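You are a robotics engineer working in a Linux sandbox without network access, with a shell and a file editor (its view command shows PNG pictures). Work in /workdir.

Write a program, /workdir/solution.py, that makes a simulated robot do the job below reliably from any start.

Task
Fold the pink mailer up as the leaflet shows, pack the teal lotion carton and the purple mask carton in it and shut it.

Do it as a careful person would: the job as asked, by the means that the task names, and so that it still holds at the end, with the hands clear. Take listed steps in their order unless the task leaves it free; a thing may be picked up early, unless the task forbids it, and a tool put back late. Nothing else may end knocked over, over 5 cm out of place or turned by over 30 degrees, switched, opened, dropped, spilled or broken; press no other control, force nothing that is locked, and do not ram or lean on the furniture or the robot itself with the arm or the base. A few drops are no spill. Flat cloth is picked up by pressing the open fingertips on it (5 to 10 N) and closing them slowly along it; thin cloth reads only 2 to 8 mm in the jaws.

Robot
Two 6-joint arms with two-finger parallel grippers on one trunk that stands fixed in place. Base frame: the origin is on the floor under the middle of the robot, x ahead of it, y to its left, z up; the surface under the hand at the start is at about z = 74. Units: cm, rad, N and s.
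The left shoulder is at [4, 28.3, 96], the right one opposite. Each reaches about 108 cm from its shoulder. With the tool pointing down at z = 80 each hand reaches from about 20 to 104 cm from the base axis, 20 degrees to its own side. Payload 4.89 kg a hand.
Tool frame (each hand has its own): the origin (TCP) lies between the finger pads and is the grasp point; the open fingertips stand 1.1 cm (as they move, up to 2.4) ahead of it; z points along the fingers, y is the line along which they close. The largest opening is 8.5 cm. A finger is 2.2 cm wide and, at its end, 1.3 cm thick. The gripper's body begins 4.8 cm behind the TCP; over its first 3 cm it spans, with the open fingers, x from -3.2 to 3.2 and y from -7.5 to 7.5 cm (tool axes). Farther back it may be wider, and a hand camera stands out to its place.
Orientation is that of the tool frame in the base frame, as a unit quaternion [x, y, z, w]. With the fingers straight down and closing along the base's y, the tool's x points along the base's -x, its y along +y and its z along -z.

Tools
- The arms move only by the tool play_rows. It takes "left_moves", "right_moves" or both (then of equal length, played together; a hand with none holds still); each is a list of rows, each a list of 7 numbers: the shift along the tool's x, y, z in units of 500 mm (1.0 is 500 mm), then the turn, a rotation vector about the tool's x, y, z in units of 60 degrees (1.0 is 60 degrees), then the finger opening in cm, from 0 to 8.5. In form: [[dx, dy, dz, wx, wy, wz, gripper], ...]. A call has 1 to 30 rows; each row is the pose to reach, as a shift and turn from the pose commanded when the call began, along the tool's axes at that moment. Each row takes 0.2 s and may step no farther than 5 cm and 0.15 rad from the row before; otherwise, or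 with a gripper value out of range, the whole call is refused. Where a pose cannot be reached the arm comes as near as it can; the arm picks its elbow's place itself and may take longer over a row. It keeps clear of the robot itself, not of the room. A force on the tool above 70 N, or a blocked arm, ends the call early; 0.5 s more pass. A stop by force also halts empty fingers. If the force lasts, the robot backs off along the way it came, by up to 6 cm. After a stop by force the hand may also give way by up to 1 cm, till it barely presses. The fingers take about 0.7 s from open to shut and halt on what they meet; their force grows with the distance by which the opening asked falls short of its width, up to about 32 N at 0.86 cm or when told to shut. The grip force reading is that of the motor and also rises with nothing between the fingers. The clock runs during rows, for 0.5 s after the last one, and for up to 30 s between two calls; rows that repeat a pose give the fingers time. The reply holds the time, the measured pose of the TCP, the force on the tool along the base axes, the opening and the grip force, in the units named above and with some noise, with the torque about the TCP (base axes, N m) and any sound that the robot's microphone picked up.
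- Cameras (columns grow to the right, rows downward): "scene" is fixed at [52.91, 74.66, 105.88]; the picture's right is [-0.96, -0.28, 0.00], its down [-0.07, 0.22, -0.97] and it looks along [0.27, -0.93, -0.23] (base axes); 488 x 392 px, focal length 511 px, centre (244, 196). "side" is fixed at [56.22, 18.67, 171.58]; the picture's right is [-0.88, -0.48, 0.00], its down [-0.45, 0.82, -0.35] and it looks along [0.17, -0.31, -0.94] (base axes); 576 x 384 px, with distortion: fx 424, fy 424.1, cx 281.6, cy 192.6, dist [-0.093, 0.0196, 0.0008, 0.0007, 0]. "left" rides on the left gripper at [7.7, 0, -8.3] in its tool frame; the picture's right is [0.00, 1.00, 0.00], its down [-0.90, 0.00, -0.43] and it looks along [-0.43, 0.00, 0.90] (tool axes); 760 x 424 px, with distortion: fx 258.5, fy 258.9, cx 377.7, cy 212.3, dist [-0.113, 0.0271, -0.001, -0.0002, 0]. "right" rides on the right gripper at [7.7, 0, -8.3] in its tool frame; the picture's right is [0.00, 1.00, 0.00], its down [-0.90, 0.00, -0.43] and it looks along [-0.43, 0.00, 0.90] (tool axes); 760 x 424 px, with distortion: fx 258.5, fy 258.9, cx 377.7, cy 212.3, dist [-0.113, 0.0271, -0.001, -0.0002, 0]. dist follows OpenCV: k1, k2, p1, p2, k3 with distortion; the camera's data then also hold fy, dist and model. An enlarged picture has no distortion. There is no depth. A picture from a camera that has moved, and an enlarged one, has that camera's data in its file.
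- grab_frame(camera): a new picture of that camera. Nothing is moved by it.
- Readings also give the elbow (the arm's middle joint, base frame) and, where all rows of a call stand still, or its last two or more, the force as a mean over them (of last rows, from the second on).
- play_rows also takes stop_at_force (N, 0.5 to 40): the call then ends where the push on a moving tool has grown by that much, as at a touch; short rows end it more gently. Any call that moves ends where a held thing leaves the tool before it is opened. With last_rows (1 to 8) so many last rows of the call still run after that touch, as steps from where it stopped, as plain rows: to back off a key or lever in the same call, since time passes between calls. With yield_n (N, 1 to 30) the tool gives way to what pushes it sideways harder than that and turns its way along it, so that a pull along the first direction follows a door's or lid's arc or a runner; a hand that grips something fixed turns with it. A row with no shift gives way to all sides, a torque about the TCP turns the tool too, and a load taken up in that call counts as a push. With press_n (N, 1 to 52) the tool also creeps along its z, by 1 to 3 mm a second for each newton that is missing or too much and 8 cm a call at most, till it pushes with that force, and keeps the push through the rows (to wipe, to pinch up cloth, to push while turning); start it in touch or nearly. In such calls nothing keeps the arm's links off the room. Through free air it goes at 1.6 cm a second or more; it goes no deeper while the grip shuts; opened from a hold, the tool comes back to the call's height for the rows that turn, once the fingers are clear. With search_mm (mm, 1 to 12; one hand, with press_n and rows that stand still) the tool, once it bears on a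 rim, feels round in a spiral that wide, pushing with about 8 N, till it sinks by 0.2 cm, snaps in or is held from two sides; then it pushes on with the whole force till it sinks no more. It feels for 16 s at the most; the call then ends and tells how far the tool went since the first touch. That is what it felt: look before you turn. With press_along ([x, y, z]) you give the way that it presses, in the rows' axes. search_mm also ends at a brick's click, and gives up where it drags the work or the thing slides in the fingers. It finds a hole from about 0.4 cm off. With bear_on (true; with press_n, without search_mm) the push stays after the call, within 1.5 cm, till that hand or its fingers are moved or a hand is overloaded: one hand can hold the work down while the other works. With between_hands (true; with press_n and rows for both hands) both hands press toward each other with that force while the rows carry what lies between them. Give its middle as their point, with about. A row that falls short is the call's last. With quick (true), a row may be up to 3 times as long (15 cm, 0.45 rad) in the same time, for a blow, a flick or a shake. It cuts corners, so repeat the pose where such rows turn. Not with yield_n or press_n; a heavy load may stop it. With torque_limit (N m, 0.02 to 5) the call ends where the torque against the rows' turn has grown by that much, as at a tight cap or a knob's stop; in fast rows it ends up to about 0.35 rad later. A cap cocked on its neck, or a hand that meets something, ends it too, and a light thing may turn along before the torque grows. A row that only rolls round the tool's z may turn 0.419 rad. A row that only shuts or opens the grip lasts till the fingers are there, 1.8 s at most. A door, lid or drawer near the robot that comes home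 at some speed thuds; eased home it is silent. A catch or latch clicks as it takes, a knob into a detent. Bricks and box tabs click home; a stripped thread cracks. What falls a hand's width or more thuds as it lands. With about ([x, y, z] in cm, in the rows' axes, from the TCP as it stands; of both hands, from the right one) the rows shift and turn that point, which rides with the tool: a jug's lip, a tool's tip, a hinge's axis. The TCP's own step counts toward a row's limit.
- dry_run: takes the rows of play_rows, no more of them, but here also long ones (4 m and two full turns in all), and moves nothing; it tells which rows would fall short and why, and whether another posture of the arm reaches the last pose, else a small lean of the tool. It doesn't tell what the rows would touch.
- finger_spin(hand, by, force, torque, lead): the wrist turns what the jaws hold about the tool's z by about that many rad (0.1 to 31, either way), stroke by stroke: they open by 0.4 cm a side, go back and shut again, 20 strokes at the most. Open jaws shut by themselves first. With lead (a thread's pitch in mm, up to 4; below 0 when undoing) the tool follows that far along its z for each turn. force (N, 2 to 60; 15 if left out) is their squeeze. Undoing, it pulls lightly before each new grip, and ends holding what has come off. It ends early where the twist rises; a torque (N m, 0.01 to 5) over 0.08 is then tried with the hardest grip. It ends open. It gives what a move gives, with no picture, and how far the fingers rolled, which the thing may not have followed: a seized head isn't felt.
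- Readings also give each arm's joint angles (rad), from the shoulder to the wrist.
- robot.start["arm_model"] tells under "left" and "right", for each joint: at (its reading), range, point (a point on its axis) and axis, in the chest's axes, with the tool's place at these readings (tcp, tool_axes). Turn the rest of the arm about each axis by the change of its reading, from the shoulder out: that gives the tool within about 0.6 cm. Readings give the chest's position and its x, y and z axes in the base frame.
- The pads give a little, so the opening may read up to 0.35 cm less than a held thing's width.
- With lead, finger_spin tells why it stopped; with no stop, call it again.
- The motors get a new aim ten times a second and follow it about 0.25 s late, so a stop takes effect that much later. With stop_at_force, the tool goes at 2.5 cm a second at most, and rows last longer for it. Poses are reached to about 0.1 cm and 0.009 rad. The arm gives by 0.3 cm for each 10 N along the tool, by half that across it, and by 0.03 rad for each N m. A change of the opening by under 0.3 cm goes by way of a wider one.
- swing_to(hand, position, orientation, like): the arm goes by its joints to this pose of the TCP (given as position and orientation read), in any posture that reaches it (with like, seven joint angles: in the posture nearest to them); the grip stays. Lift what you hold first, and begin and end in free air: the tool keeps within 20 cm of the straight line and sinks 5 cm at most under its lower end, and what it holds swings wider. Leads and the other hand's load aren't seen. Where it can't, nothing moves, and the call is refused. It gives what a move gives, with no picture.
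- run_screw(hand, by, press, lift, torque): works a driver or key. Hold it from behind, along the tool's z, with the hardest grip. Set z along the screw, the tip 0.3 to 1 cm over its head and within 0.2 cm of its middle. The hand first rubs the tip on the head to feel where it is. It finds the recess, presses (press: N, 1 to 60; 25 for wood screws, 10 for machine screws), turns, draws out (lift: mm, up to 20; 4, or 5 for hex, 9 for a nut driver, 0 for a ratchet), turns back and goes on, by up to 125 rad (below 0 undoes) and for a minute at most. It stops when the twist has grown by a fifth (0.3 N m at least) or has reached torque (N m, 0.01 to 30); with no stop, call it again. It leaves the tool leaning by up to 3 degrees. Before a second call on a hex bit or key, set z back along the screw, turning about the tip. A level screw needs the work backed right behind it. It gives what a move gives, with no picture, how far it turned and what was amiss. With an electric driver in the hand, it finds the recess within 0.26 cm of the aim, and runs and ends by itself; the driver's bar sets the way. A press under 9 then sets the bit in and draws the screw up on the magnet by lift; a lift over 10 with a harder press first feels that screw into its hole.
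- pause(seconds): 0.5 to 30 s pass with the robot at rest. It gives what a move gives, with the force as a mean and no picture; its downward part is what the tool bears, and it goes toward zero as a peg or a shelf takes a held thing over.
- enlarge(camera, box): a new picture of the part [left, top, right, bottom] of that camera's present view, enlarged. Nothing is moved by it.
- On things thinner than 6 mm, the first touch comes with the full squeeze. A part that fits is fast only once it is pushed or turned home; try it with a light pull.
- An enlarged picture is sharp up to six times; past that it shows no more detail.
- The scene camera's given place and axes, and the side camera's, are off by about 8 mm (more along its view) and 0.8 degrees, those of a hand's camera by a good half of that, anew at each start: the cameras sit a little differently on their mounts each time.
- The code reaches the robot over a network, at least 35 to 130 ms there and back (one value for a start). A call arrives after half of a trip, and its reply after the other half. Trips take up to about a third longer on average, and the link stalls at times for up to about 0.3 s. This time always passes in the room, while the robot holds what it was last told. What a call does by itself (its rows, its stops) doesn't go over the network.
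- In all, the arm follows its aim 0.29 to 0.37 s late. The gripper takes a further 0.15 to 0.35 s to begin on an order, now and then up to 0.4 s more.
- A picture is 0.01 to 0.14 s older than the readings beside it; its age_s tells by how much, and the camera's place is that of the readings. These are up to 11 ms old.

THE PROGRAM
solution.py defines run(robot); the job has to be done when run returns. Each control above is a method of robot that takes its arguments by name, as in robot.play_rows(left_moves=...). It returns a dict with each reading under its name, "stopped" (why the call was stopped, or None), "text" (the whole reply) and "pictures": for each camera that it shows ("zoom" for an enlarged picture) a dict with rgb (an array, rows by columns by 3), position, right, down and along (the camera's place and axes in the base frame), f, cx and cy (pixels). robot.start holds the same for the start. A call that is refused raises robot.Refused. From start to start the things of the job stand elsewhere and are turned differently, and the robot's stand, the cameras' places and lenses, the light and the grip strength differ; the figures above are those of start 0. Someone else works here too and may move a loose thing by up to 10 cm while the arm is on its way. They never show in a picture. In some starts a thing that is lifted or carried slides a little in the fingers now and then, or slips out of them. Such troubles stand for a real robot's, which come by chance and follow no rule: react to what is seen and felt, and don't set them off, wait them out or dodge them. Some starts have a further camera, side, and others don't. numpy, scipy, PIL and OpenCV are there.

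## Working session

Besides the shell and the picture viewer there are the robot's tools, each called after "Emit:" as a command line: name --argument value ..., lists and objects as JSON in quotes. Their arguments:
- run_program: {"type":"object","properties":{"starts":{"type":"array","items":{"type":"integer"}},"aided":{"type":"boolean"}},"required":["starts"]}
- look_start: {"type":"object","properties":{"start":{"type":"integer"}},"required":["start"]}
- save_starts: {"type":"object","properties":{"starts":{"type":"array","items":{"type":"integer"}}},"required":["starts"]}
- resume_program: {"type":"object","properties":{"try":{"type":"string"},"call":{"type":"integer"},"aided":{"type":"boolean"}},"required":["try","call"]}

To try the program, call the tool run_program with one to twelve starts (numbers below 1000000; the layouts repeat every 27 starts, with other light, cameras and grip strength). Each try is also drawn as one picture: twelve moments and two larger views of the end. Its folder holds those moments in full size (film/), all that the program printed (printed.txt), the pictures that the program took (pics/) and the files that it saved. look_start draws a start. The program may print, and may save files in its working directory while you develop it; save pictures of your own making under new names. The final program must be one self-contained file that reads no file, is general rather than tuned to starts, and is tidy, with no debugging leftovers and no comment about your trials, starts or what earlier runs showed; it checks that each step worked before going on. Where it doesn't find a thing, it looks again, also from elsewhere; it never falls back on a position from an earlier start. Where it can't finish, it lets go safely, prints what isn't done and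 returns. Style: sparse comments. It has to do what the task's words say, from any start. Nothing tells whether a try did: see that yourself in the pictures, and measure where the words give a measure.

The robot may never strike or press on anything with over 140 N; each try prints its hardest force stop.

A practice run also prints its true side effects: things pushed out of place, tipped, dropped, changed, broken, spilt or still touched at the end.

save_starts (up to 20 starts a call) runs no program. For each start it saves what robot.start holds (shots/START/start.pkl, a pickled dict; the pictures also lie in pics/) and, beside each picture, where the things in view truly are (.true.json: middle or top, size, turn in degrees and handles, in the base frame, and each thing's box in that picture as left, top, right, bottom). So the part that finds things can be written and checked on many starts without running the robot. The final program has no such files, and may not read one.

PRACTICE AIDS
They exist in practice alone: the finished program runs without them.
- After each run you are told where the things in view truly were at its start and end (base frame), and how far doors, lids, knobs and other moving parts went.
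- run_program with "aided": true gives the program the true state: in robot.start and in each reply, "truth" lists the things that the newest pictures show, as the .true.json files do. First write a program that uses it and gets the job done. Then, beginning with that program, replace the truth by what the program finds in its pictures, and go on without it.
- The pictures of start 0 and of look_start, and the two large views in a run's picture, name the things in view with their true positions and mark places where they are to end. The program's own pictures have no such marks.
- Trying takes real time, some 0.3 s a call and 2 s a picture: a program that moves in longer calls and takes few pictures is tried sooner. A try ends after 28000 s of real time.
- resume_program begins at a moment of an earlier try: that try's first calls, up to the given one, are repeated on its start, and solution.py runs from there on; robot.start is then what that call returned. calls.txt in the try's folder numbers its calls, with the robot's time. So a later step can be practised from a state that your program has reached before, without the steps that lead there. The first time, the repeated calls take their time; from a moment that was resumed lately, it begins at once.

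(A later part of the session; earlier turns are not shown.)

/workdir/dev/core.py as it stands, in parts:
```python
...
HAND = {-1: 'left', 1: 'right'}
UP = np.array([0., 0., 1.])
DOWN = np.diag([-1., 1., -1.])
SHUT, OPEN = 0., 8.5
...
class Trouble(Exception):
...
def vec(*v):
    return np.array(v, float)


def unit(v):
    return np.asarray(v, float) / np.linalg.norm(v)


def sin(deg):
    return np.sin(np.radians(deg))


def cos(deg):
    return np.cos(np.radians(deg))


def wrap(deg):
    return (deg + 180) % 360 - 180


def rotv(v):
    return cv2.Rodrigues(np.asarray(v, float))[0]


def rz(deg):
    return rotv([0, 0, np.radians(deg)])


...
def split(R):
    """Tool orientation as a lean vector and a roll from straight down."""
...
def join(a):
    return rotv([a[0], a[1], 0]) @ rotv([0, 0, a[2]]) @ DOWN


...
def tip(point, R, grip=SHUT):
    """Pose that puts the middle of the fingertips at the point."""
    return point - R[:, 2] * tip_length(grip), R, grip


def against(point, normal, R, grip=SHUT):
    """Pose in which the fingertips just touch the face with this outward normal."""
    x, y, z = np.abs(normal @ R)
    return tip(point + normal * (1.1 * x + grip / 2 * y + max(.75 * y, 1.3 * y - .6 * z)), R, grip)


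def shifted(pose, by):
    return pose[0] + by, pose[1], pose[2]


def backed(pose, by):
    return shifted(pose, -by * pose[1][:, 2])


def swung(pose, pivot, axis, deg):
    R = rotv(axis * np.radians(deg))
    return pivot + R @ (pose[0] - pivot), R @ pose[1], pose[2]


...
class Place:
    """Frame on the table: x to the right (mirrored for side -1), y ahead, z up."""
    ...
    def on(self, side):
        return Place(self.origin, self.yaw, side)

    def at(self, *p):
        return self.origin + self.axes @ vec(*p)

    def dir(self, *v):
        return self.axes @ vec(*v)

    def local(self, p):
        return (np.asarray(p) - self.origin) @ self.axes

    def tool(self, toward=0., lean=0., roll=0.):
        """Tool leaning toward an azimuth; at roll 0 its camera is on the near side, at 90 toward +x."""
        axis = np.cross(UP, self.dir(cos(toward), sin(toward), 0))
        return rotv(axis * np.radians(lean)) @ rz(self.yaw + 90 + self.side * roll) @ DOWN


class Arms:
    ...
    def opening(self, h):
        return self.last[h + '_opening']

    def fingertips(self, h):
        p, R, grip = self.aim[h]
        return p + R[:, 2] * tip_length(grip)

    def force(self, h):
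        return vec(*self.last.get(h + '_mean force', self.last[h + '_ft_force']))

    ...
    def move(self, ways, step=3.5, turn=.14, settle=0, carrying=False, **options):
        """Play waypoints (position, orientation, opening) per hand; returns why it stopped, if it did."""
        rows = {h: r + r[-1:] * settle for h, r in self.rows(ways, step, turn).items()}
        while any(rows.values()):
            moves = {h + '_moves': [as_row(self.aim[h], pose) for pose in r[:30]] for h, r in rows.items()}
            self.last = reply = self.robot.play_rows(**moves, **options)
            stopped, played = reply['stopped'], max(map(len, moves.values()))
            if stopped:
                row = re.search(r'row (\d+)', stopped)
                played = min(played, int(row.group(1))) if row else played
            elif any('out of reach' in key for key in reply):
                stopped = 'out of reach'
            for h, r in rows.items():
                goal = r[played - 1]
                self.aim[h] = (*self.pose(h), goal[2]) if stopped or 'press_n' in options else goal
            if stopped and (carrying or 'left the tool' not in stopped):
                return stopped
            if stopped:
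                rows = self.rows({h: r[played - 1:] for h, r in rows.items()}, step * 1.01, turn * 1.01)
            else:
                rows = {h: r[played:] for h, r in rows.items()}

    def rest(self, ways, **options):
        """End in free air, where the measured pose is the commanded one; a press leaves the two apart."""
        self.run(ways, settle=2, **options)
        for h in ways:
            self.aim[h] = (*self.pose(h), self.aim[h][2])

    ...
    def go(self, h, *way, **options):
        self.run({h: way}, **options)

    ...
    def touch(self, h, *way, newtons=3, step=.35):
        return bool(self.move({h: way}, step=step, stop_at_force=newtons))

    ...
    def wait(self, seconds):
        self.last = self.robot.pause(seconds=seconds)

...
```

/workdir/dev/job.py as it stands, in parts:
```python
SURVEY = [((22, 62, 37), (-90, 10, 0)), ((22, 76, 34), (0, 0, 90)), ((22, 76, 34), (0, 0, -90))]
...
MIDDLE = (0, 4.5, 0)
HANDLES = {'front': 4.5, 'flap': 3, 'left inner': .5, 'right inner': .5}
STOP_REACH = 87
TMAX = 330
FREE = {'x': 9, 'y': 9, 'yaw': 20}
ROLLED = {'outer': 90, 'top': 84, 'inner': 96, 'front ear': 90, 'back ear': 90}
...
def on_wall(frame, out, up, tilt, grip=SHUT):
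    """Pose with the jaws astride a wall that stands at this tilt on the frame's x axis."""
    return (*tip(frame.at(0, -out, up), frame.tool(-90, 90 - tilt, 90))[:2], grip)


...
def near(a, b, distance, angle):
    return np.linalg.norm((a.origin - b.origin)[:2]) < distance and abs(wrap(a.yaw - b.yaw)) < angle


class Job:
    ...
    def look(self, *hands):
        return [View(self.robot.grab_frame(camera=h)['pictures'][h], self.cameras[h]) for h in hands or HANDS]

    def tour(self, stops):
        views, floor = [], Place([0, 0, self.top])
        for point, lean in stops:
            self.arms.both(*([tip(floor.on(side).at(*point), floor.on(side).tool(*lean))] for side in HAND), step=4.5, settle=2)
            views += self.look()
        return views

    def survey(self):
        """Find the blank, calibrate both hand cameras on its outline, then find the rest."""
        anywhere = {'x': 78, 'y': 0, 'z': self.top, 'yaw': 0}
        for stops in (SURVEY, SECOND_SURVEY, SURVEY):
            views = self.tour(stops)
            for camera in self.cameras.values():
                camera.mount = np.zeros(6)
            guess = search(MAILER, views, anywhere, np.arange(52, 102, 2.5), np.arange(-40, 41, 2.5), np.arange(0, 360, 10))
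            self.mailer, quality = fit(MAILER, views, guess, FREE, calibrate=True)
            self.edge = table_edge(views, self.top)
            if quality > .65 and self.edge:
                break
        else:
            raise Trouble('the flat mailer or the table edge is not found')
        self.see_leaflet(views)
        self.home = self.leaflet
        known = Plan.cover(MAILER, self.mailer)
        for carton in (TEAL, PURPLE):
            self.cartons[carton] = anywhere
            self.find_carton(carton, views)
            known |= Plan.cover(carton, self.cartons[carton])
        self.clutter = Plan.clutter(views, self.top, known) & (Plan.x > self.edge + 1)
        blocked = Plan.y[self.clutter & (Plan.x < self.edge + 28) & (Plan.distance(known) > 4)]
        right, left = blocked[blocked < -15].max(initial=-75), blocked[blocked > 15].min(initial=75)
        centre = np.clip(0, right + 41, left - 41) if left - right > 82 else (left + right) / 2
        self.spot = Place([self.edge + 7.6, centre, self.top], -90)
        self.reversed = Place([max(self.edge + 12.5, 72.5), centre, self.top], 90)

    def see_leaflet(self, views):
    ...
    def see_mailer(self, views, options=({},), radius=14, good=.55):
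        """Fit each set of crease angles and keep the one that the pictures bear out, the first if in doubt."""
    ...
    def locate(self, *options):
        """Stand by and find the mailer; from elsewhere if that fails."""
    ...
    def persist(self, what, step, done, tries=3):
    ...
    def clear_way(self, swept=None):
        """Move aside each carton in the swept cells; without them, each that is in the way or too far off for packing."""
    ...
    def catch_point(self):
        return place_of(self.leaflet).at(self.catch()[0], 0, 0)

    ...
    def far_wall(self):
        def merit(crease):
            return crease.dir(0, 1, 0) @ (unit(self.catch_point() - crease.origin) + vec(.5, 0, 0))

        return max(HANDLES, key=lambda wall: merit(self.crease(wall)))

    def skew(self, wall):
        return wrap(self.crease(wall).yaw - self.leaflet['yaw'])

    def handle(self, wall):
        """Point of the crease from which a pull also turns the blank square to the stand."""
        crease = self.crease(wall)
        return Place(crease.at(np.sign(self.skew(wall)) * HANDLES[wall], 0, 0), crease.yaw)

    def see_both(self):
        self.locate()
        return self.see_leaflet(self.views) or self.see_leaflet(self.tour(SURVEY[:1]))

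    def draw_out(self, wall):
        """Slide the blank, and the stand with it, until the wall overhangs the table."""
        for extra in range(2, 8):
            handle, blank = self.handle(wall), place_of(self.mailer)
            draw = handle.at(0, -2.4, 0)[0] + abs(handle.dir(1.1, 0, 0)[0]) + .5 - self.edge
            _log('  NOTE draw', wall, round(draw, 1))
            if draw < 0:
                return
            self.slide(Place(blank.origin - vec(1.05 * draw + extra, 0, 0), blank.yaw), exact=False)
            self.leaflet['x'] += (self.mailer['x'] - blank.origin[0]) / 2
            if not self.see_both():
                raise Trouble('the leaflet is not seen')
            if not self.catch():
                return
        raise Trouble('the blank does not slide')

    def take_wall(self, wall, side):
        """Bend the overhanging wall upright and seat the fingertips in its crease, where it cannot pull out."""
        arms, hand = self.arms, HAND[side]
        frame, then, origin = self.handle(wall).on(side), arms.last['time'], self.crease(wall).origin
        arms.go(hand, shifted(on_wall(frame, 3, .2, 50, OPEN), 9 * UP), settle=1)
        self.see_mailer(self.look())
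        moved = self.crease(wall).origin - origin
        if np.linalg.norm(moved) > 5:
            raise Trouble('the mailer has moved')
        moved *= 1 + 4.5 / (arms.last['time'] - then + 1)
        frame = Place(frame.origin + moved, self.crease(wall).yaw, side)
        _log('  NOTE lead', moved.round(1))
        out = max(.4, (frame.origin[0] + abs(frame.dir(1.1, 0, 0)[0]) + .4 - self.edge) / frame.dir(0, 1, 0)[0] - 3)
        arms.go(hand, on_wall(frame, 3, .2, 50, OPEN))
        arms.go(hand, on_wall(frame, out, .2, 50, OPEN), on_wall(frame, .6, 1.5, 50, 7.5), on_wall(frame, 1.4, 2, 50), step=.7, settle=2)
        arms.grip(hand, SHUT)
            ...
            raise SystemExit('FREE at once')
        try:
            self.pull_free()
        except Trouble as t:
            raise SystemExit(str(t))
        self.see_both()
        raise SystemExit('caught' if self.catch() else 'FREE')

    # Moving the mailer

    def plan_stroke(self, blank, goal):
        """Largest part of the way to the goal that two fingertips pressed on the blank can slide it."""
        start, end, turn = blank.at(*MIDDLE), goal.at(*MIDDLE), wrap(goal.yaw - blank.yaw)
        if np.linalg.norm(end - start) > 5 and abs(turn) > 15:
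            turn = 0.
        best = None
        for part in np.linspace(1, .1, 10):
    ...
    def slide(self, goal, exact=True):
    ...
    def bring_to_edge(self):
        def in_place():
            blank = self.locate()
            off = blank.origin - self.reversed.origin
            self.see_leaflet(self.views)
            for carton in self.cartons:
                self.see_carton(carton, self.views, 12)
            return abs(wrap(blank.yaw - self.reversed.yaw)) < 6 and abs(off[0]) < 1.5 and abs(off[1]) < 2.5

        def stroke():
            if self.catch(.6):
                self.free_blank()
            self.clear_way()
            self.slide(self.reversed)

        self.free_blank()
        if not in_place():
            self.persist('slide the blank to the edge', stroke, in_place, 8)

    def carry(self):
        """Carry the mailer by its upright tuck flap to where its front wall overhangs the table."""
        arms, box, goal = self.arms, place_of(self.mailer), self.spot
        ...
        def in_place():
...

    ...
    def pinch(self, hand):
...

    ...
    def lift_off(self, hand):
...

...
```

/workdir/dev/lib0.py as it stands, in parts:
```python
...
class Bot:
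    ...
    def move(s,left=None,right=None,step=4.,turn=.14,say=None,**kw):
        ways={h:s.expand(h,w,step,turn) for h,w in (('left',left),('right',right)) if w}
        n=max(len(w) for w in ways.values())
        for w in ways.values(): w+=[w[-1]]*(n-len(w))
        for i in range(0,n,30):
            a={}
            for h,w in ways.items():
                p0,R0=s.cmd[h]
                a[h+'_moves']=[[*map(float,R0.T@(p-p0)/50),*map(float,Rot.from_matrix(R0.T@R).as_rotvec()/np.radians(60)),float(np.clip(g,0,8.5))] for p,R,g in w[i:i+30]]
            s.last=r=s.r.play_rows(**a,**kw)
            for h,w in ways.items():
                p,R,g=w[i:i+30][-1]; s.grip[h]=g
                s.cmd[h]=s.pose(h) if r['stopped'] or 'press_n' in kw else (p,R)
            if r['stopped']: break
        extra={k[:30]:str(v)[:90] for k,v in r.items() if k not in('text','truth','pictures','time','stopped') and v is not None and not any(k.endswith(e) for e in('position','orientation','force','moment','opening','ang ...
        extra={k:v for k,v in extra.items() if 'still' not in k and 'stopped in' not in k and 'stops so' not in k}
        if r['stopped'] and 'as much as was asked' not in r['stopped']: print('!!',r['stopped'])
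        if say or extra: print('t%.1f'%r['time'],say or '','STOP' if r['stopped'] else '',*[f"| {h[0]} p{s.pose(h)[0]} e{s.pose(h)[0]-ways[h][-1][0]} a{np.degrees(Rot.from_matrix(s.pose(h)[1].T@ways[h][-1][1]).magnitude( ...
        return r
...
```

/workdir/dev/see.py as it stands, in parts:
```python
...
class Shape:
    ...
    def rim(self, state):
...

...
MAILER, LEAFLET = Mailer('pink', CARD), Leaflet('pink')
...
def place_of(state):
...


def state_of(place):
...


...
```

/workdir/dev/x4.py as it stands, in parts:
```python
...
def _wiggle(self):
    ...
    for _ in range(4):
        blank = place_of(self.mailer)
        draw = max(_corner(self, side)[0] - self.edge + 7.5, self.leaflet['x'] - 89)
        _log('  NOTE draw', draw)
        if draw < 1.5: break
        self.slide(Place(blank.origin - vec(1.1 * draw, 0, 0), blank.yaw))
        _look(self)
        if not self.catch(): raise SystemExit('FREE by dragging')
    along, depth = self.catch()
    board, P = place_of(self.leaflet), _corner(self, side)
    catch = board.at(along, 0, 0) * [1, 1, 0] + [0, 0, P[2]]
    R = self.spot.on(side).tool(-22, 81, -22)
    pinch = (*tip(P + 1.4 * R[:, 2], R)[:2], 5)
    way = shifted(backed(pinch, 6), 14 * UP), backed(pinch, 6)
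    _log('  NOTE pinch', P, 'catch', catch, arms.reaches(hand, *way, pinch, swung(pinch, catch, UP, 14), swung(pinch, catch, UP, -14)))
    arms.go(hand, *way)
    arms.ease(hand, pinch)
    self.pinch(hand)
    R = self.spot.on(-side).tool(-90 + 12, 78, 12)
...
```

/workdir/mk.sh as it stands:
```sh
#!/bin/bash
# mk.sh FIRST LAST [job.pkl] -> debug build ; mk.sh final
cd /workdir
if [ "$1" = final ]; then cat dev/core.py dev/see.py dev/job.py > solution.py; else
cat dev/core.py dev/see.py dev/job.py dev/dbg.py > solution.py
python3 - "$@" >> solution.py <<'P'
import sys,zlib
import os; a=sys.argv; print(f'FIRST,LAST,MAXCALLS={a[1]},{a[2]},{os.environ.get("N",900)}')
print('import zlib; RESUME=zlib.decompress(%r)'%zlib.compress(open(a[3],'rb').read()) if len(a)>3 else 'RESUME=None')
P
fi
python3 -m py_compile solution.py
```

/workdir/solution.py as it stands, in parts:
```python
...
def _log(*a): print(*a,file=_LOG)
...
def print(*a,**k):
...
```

```bash
cd /workdir; cp dev/job.py dev/job_v59.py; python3 - <<'P'
s=open('dev/job.py').read()
a=s.index("    def skew(self, wall):"); b=s.index("    # Moving the mailer")
new='''    def handle(self, wall):
        """Point of the crease from which a pull is square to the wall, as far as the board allows."""
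        crease = self.crease(wall)
        x, y, _ = crease.local(self.catch_point())
        skew, slant = wrap(self.leaflet['yaw'] - crease.yaw), 10 if wall == 'front' else 25
        x += y * np.tan(np.radians(np.clip(skew - np.clip(skew, -slant, slant), -45, 45)))
        return Place(crease.at(np.clip(x, -HANDLES[wall], HANDLES[wall]), 0, 0), crease.yaw)

    def see_both(self, *options):
        self.locate(*options)
        if not (self.see_leaflet(self.views) or self.see_leaflet(self.tour(SURVEY[:1]))):
            raise Trouble('the leaflet is not seen')

    def draw_out(self, wall):
        """Slide the blank, and the stand with it, until the wall overhangs the table."""
        for extra in range(2, 8):
            handle, blank = self.handle(wall), place_of(self.mailer)
            draw = handle.at(0, -2.4, 0)[0] + abs(handle.dir(1.1, 0, 0)[0]) + .5 - self.edge
            _log('  NOTE draw', wall, round(draw, 1))
            if draw < 0:
                return
            self.slide(Place(blank.origin - vec(1.05 * draw + extra, 0, 0), blank.yaw), exact=False)
            self.leaflet['x'] += (self.mailer['x'] - blank.origin[0]) / 2
            self.see_both()
            if not self.catch():
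                return
        raise Trouble('the blank does not slide')

    def take_wall(self, wall, side):
        """Bend the overhanging wall upright and seat the fingertips in its crease, where it cannot pull out."""
        arms, hand = self.arms, HAND[side]
        frame, then, origin = self.handle(wall).on(side), arms.last['time'], self.crease(wall).origin
        arms.go(hand, shifted(on_wall(frame, 3, .2, 50, OPEN), 9 * UP), settle=1)
        self.see_mailer(self.look())
        moved = self.crease(wall).origin - origin
        if np.linalg.norm(moved) > 5:
            raise Trouble('the mailer has moved')
        moved *= 1 + 4.5 / (arms.last['time'] - then + 1)
        frame = Place(frame.origin + moved, self.crease(wall).yaw, side)
        out = max(.4, (frame.origin[0] + abs(frame.dir(1.1, 0, 0)[0]) + .4 - self.edge) / frame.dir(0, 1, 0)[0] - 3)
        arms.go(hand, on_wall(frame, 3, .2, 50, OPEN))
        arms.go(hand, on_wall(frame, out, .2, 50, OPEN), on_wall(frame, .6, 1.5, 50, 7.5), on_wall(frame, 1.4, 2, 50), step=.7, settle=2)
        arms.grip(hand, SHUT)
        seat = Place(np.maximum(frame.origin, [self.edge + 2.5, -99, 0]), frame.yaw, side)
        arms.go(hand, on_wall(frame, 0, 3.4, 90), on_wall(seat, 0, 3.4, 90), step=1, turn=.1)
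        self.pinch(hand)
        arms.go(hand, on_wall(seat, 0, 3.4, 90, .9), on_wall(seat, 0, 3.4, 90, .9), on_wall(seat, 0, -.15, 90, .9), step=.5, settle=2)
        self.pinch(hand)
        arms.go(hand, on_wall(seat, 0, .3, 100), turn=.1)
        self.mailer[wall] = 100
        self.move_both(self.handle(wall), seat.on(1))

    def move_both(self, old, new):
        for state in (self.mailer, self.leaflet):
            state.update(state_of(Place(new.at(*old.local(place_of(state).origin)), state['yaw'] + wrap(new.yaw - old.yaw))))

    def regrip(self, frame):
        arms, hand = self.arms, HAND[frame.side]
        across = frame.local(arms.fingertips(hand))[0]
        wide = on_wall(frame, .7, .6, 85, 8)
        arms.go(hand, shifted(wide, frame.dir(across, 0, 0)), settle=3)
        arms.go(hand, wide, on_wall(frame, 0, .2, 90), step=1.5, settle=1)
        self.pinch(hand)
        arms.go(hand, on_wall(frame, 0, .3, 100), turn=.1)

    def on_board(self, leaflet, along, R, height):
        """Pose with the open fingertips against the leaflet's board."""
        board, slope = place_of(leaflet), LEAFLET.slope
        point = board.at(along, height * cos(slope), .4 + height * sin(slope))
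        return against(point, board.dir(0, -sin(slope), cos(slope)), R, OPEN)

    def set_stop(self, side):
        """Bring the stand straight before its old place and set this side's fingertips on it, astride the catch."""
        arms, hand, along = self.arms, HAND[side], np.clip(self.catch()[0], -15.5, 15.5)
        now, home = place_of(self.leaflet), place_of(self.home)
        x, y, _ = home.at(along, 0, 0)
        board = Place(home.origin + vec(4 + np.sqrt(STOP_REACH ** 2 - (y + 28.3 * side) ** 2) - x, 0, 0), home.yaw)
        p, R, grip = arms.aim[HAND[-side]]
        arms.go(HAND[-side], (board.at(*now.local(p)), rz(board.yaw - now.yaw) @ R, grip), step=1.2, turn=.04)
        self.move_both(now, board)
        normal = board.dir(0, -sin(LEAFLET.slope), cos(LEAFLET.slope))
        stop = self.on_board(self.leaflet, along, rotv(normal * np.radians(-22 * side)) @ board.tool(-90, 6), 3)
        arms.go(hand, shifted(stop, board.dir(0, -2.5, 3)), shifted(stop, board.dir(0, -2, 0)))
        arms.touch(hand, shifted(stop, board.dir(0, 2, 0)), newtons=6, step=.5)

    def strain(self, hand, rise):
        """Pull along a line that rises by this angle, the harder the less the card gives; it often only creeps."""
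        arms, catch, level = self.arms, self.catch_point(), self.arms.aim[hand]
        out = unit((arms.fingertips(hand) - catch) * [1, 1, 0])
        axis = np.cross(out, UP)
        arc = [swung(swung(level, arms.fingertips(hand), axis, -a / 2), catch, axis, a) for a in np.linspace(0, rise, 4)]
        arms.go(hand, *arc, step=2, turn=.08)
        way, until, newtons, gone = rotv(axis * np.radians(rise)) @ out, arms.last['time'] + 120, 14, 0
        while arms.last['time'] < until and gone < 5:
            twist = arms.last[hand + '_moment'][2]
            pose = swung(arms.aim[hand], arms.fingertips(hand), UP, np.sign(twist) * (abs(twist) > .3))
            stopped = arms.move({hand: [pose]}, settle=20, press_n=newtons, press_along=[float(v) for v in way @ arms.aim[hand][1]], bear_on=True)
            before, gone = gone, (arms.pose(hand)[0] - arc[-1][0]) @ way - STRETCH * max(-arms.force(hand) @ way, 0)
            _log(f"  PULL t{arms.last['time'] - until + 120:.0f} {gone:.2f} A{-arms.force(hand) @ way:.0f},{arms.force(hand) @ pose[1][:, 0]:.0f} g{arms.opening(hand):.2f} M{twist:.1f} B{arms.force(HAND[1 if hand == 'left' else -1])[2]:.0f}", stopped or '')
            if arms.opening(hand) > .8:
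                newtons = self.strength = max(newtons - 5, 28)
            if stopped or not .1 < arms.opening(hand) < 1.3:
                break
            if gone - before < .4:
                newtons = min(newtons + 9, self.strength)
        turned = arms.aim[hand][1] @ arc[-1][1].T
        arms.rest({hand: [shifted(arms.aim[hand], STRETCH * (arms.force(hand) @ way) * way)]}, step=1)
        arms.go(hand, *[(p + gone * out, turned @ R, SHUT) for p, R, _ in arc[::-1]], step=2, turn=.08)
        self.mailer.update(state_of(Place(place_of(self.mailer).origin + gone * out, self.mailer['yaw'])))

    def watch(self, side):
        """Look at blank and stand while this side's hand holds the wall."""
        arms, other = self.arms, HAND[-side]
        board = place_of(self.leaflet).on(-side)
        high = tip(board.at(10 + board.local(arms.fingertips(HAND[side]))[0], -13, 18), board.tool(-45, 25), OPEN)
        arms.rest({other: [backed(arms.aim[other], 4), high] if arms.opening(other) > 6 else [high]})
        views = self.look(other)
        if not (self.see_mailer(views, good=.4) and self.see_leaflet(views)):
            raise Trouble('the blank and the stand are not both seen')

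    def push_leaflet(self, side):
        arms, hand, ahead = self.arms, HAND[side], place_of(self.leaflet).dir(0, 1, 0)
        now, goal = (self.on_board(state, 0, place_of(state).tool(-90, 38), 5) for state in (self.leaflet, self.home))
        arms.go(hand, shifted(now, 8 * UP - 4 * ahead), shifted(now, -2 * ahead))
        arms.move({hand: [now, shifted(goal, -ahead)]}, step=1, stop_at_force=20)
        arms.go(hand, backed(arms.aim[hand], 4), shifted(backed(arms.aim[hand], 8), 8 * UP))
        self.leaflet = dict(self.home)

    def room(self):
        """How far the blank can go toward the stand."""
        x, y, _ = place_of(self.leaflet).local(MAILER.rim(self.mailer)).T
        return max(-y[np.abs(x) < LEAFLET.width / 2 + 3].max(initial=-30) - 2, 0)

    def lay_down(self, wall, side):
        """Slide the blank back onto the table, after making room for it if need be, and let go."""
        arms, hand = self.arms, HAND[side]
        if not self.catch() and place_of(self.mailer).at(*MIDDLE)[0] + self.room() < self.edge + 5:
            self.push_leaflet(-side)
            self.watch(side)
        shift = vec(np.clip(self.edge + 4 - arms.fingertips(hand)[0], 0, 30 if self.catch() else self.room()), 0, 0)
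        arms.shift(hand, shift, step=1.5)
        self.mailer.update({wall: 55, 'x': self.mailer['x'] + shift[0]})
        arms.grip(hand, 8)
        arms.shift(hand, 12 * UP)

    def pull_free(self):
        """One hand holds the blank by the wall opposite the catch and pulls; the other keeps the stand from following."""
        arms, wall = self.arms, self.far_wall()
        self.draw_out(wall)
        if not self.catch():
            return
        side = 1 if self.crease(wall).dir(0, 1, 0)[1] > 0 else -1
        hand, depths = HAND[side], []
        self.take_wall(wall, side)
        for _ in range(12):
            self.watch(side)
            _log('  NOTE held', hand, 't', round(arms.last['time']), self.crease(wall).local(arms.fingertips(hand)).round(1), 'skew', round(wrap(self.leaflet['yaw'] - self.crease(wall).yaw)), self.catch() and self.crease(wall).local(self.catch_point()).round(1))
            if not self.catch() or len(depths) > 3 and self.catch()[1] > depths[-3] - .4:
                break
            depths.append(self.catch()[1])
            handle = self.handle(wall).on(side)
            if np.linalg.norm(handle.local(arms.fingertips(hand)) - .3 * UP) > 1.6 or arms.opening(hand) > .6:
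                self.regrip(handle)
            self.set_stop(-side)
            self.strain(hand, 10 if wall == 'front' else 26)
        self.lay_down(wall, side)

    def flatten(self):
        """Press a wall that served as a handle flat again."""
        for wall in HANDLES:
            crease = self.crease(wall)
            if self.mailer.get(wall, 0) > 30 and self.edge + 1.5 < crease.origin[0] < 82:
                side = -1 if crease.origin[1] > 0 else 1
                R = rz(min((wrap(crease.yaw + k) for k in (0, 180)), key=abs)) @ DOWN
                self.arms.go(HAND[side], tip(crease.at(0, 1.3, 14), R, 7.5), tip(crease.at(0, 1.3, 5), R, 7.5))
                self.arms.go(HAND[side], tip(crease.at(0, 1.3, 2), R, 7.5), tip(crease.at(0, -.4, -.5), R, 7.5), step=.6)
                self.arms.wait(8)
                self.lift_off(HAND[side])
                self.locate({wall: 16}, {wall: 50})

    def free_blank(self):
        def free():
            self.see_both()
            return not self.catch()

        def back():
            self.see_both()
            return near(place_of(self.leaflet), place_of(self.home), 3.2, 12)

        if self.catch():
            try:
                self.persist('free the blank from the leaflet', self.pull_free, free, 1)
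            finally:
                if not self.catch() and not back():
                    self.persist('put the leaflet back', lambda: self.push_leaflet(-1 if self.home['y'] > 0 else 1), back)

'''
s=s[:a]+new+s[b:]
s=s.replace("HANDLES = {'front': 4.5, 'flap': 3, 'left inner': .5, 'right inner': .5}\nSTOP_REACH = 87\nTMAX = 330\n","HANDLES = {'front': 6, 'left inner': 2.5, 'right inner': 2.5}\nSTOP_REACH = 86\nSTRETCH = .034\n")
s=s.replace("""                self.free_blank()
            self.clear_way()
            self.slide(self.reversed)

        self.free_blank()
        if not in_place():
            self.persist('slide the blank to the edge', stroke, in_place, 8)
""","""                self.free_blank()
            self.flatten()
            self.clear_way()
            self.slide(self.reversed)

        self.free_blank()
        if not in_place():
            self.persist('slide the blank to the edge', stroke, in_place, 8)
        self.flatten()
""")
s=s.replace("        self.home = self.leaflet\n","        self.home = self.leaflet and dict(self.leaflet)\n")
open('dev/job.py','w').write(s)
P
cat > tl.sh <<'E'
#!/bin/bash
# tl.sh RUN starts... -> short experiment log
r=$1; shift; for s in "$@"; do echo == $s; grep -h "PULL\|LEAF\|NOTE\|STOP\|PRINT\|=== step" /workdir/runs/${r}_start$s/log.txt | python3 -c "
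import sys,os,numpy as np
p=[]; last=''
def flush():
    global p
    if p:
        k=sorted(set(np.linspace(0,len(p)-1,int(os.environ.get('K',6))).astype(int))); print('  PULL',len(p),' | '.join(p[i] for i in k)); p=[]
for l in sys.stdin:
    l=' '.join(l.split())
    if l.startswith('PULL'): p.append(l[5:70]); continue
    if 'STOP' in l and ('as much as was asked' in l or 'left the tool' in l): continue
    flush()
    if 'STOP' in l: print('  ',' '.join(l.split()[:3]),l[l.index('STOP'):][:90])
    elif l.startswith('LEAF'):
        if not os.environ.get('NOLEAF'): print(l[:90])
    else: print(l[:120])
flush()
"; done
E
python3 - <<'P'
s=open('/workdir/mk.sh').read()
s=s.replace('cat dev/core.py dev/see.py dev/job.py > solution.py; else','cat dev/core.py dev/see.py dev/job.py | grep -v "^ *_log(" > solution.py; else')
open('/workdir/mk.sh','w').write(s)
P
N=330 ./mk.sh 0 1; grep -n "_log" dev/job.py | cut -c1-60
```

```text
384:            _log('  NOTE draw', wall, round(draw, 1))
464:            _log(f"  PULL t{arms.last['time'] - until + 
522:            _log('  NOTE held', hand, 't', round(arms.la
```

```bash
cd /workdir; python3 - <<'P'
s=open('dev/job.py').read()
s=s.replace("""        high = tip(board.at(10 + board.local(arms.fingertips(HAND[side]))[0], -13, 18), board.tool(-45, 25), OPEN)
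""","""        beside = 10 + max(board.local(arms.fingertips(HAND[side]))[0], -side * self.along)
        high = tip(board.at(beside, -13, 18), board.tool(-45, 25), OPEN)
""")
s=s.replace("""        arms.go(hand, backed(arms.aim[hand], 4), shifted(backed(arms.aim[hand], 8), 8 * UP))
        self.leaflet = dict(self.home)
""","""        self.leaflet = {**self.home, 'x': self.home['x'] + (arms.aim[hand][0] - goal[0])[0]}
        arms.go(hand, backed(arms.aim[hand], 4), shifted(backed(arms.aim[hand], 8), 8 * UP))
""")
s=s.replace("""            self.push_leaflet(-side)
            self.watch(side)
""","""            self.push_leaflet(-side)
""")
s=s.replace("def watch(self, side):","def watch(self, side, along):").replace("-side * self.along)","-side * along)")
s=s.replace("""        hand, depths = HAND[side], []
        self.take_wall(wall, side)
        for _ in range(12):
            self.watch(side)
""","""        hand, (along, _), depths = HAND[side], self.catch(), []
        self.take_wall(wall, side)
        for _ in range(12):
            self.watch(side, along)
""")
s=s.replace("""            depths.append(self.catch()[1])
""","""            along, depth = self.catch()
            depths.append(depth)
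""")
open('dev/job.py','w').write(s)
P
N=330 ./mk.sh 0 1
```

```text
(no output)
```

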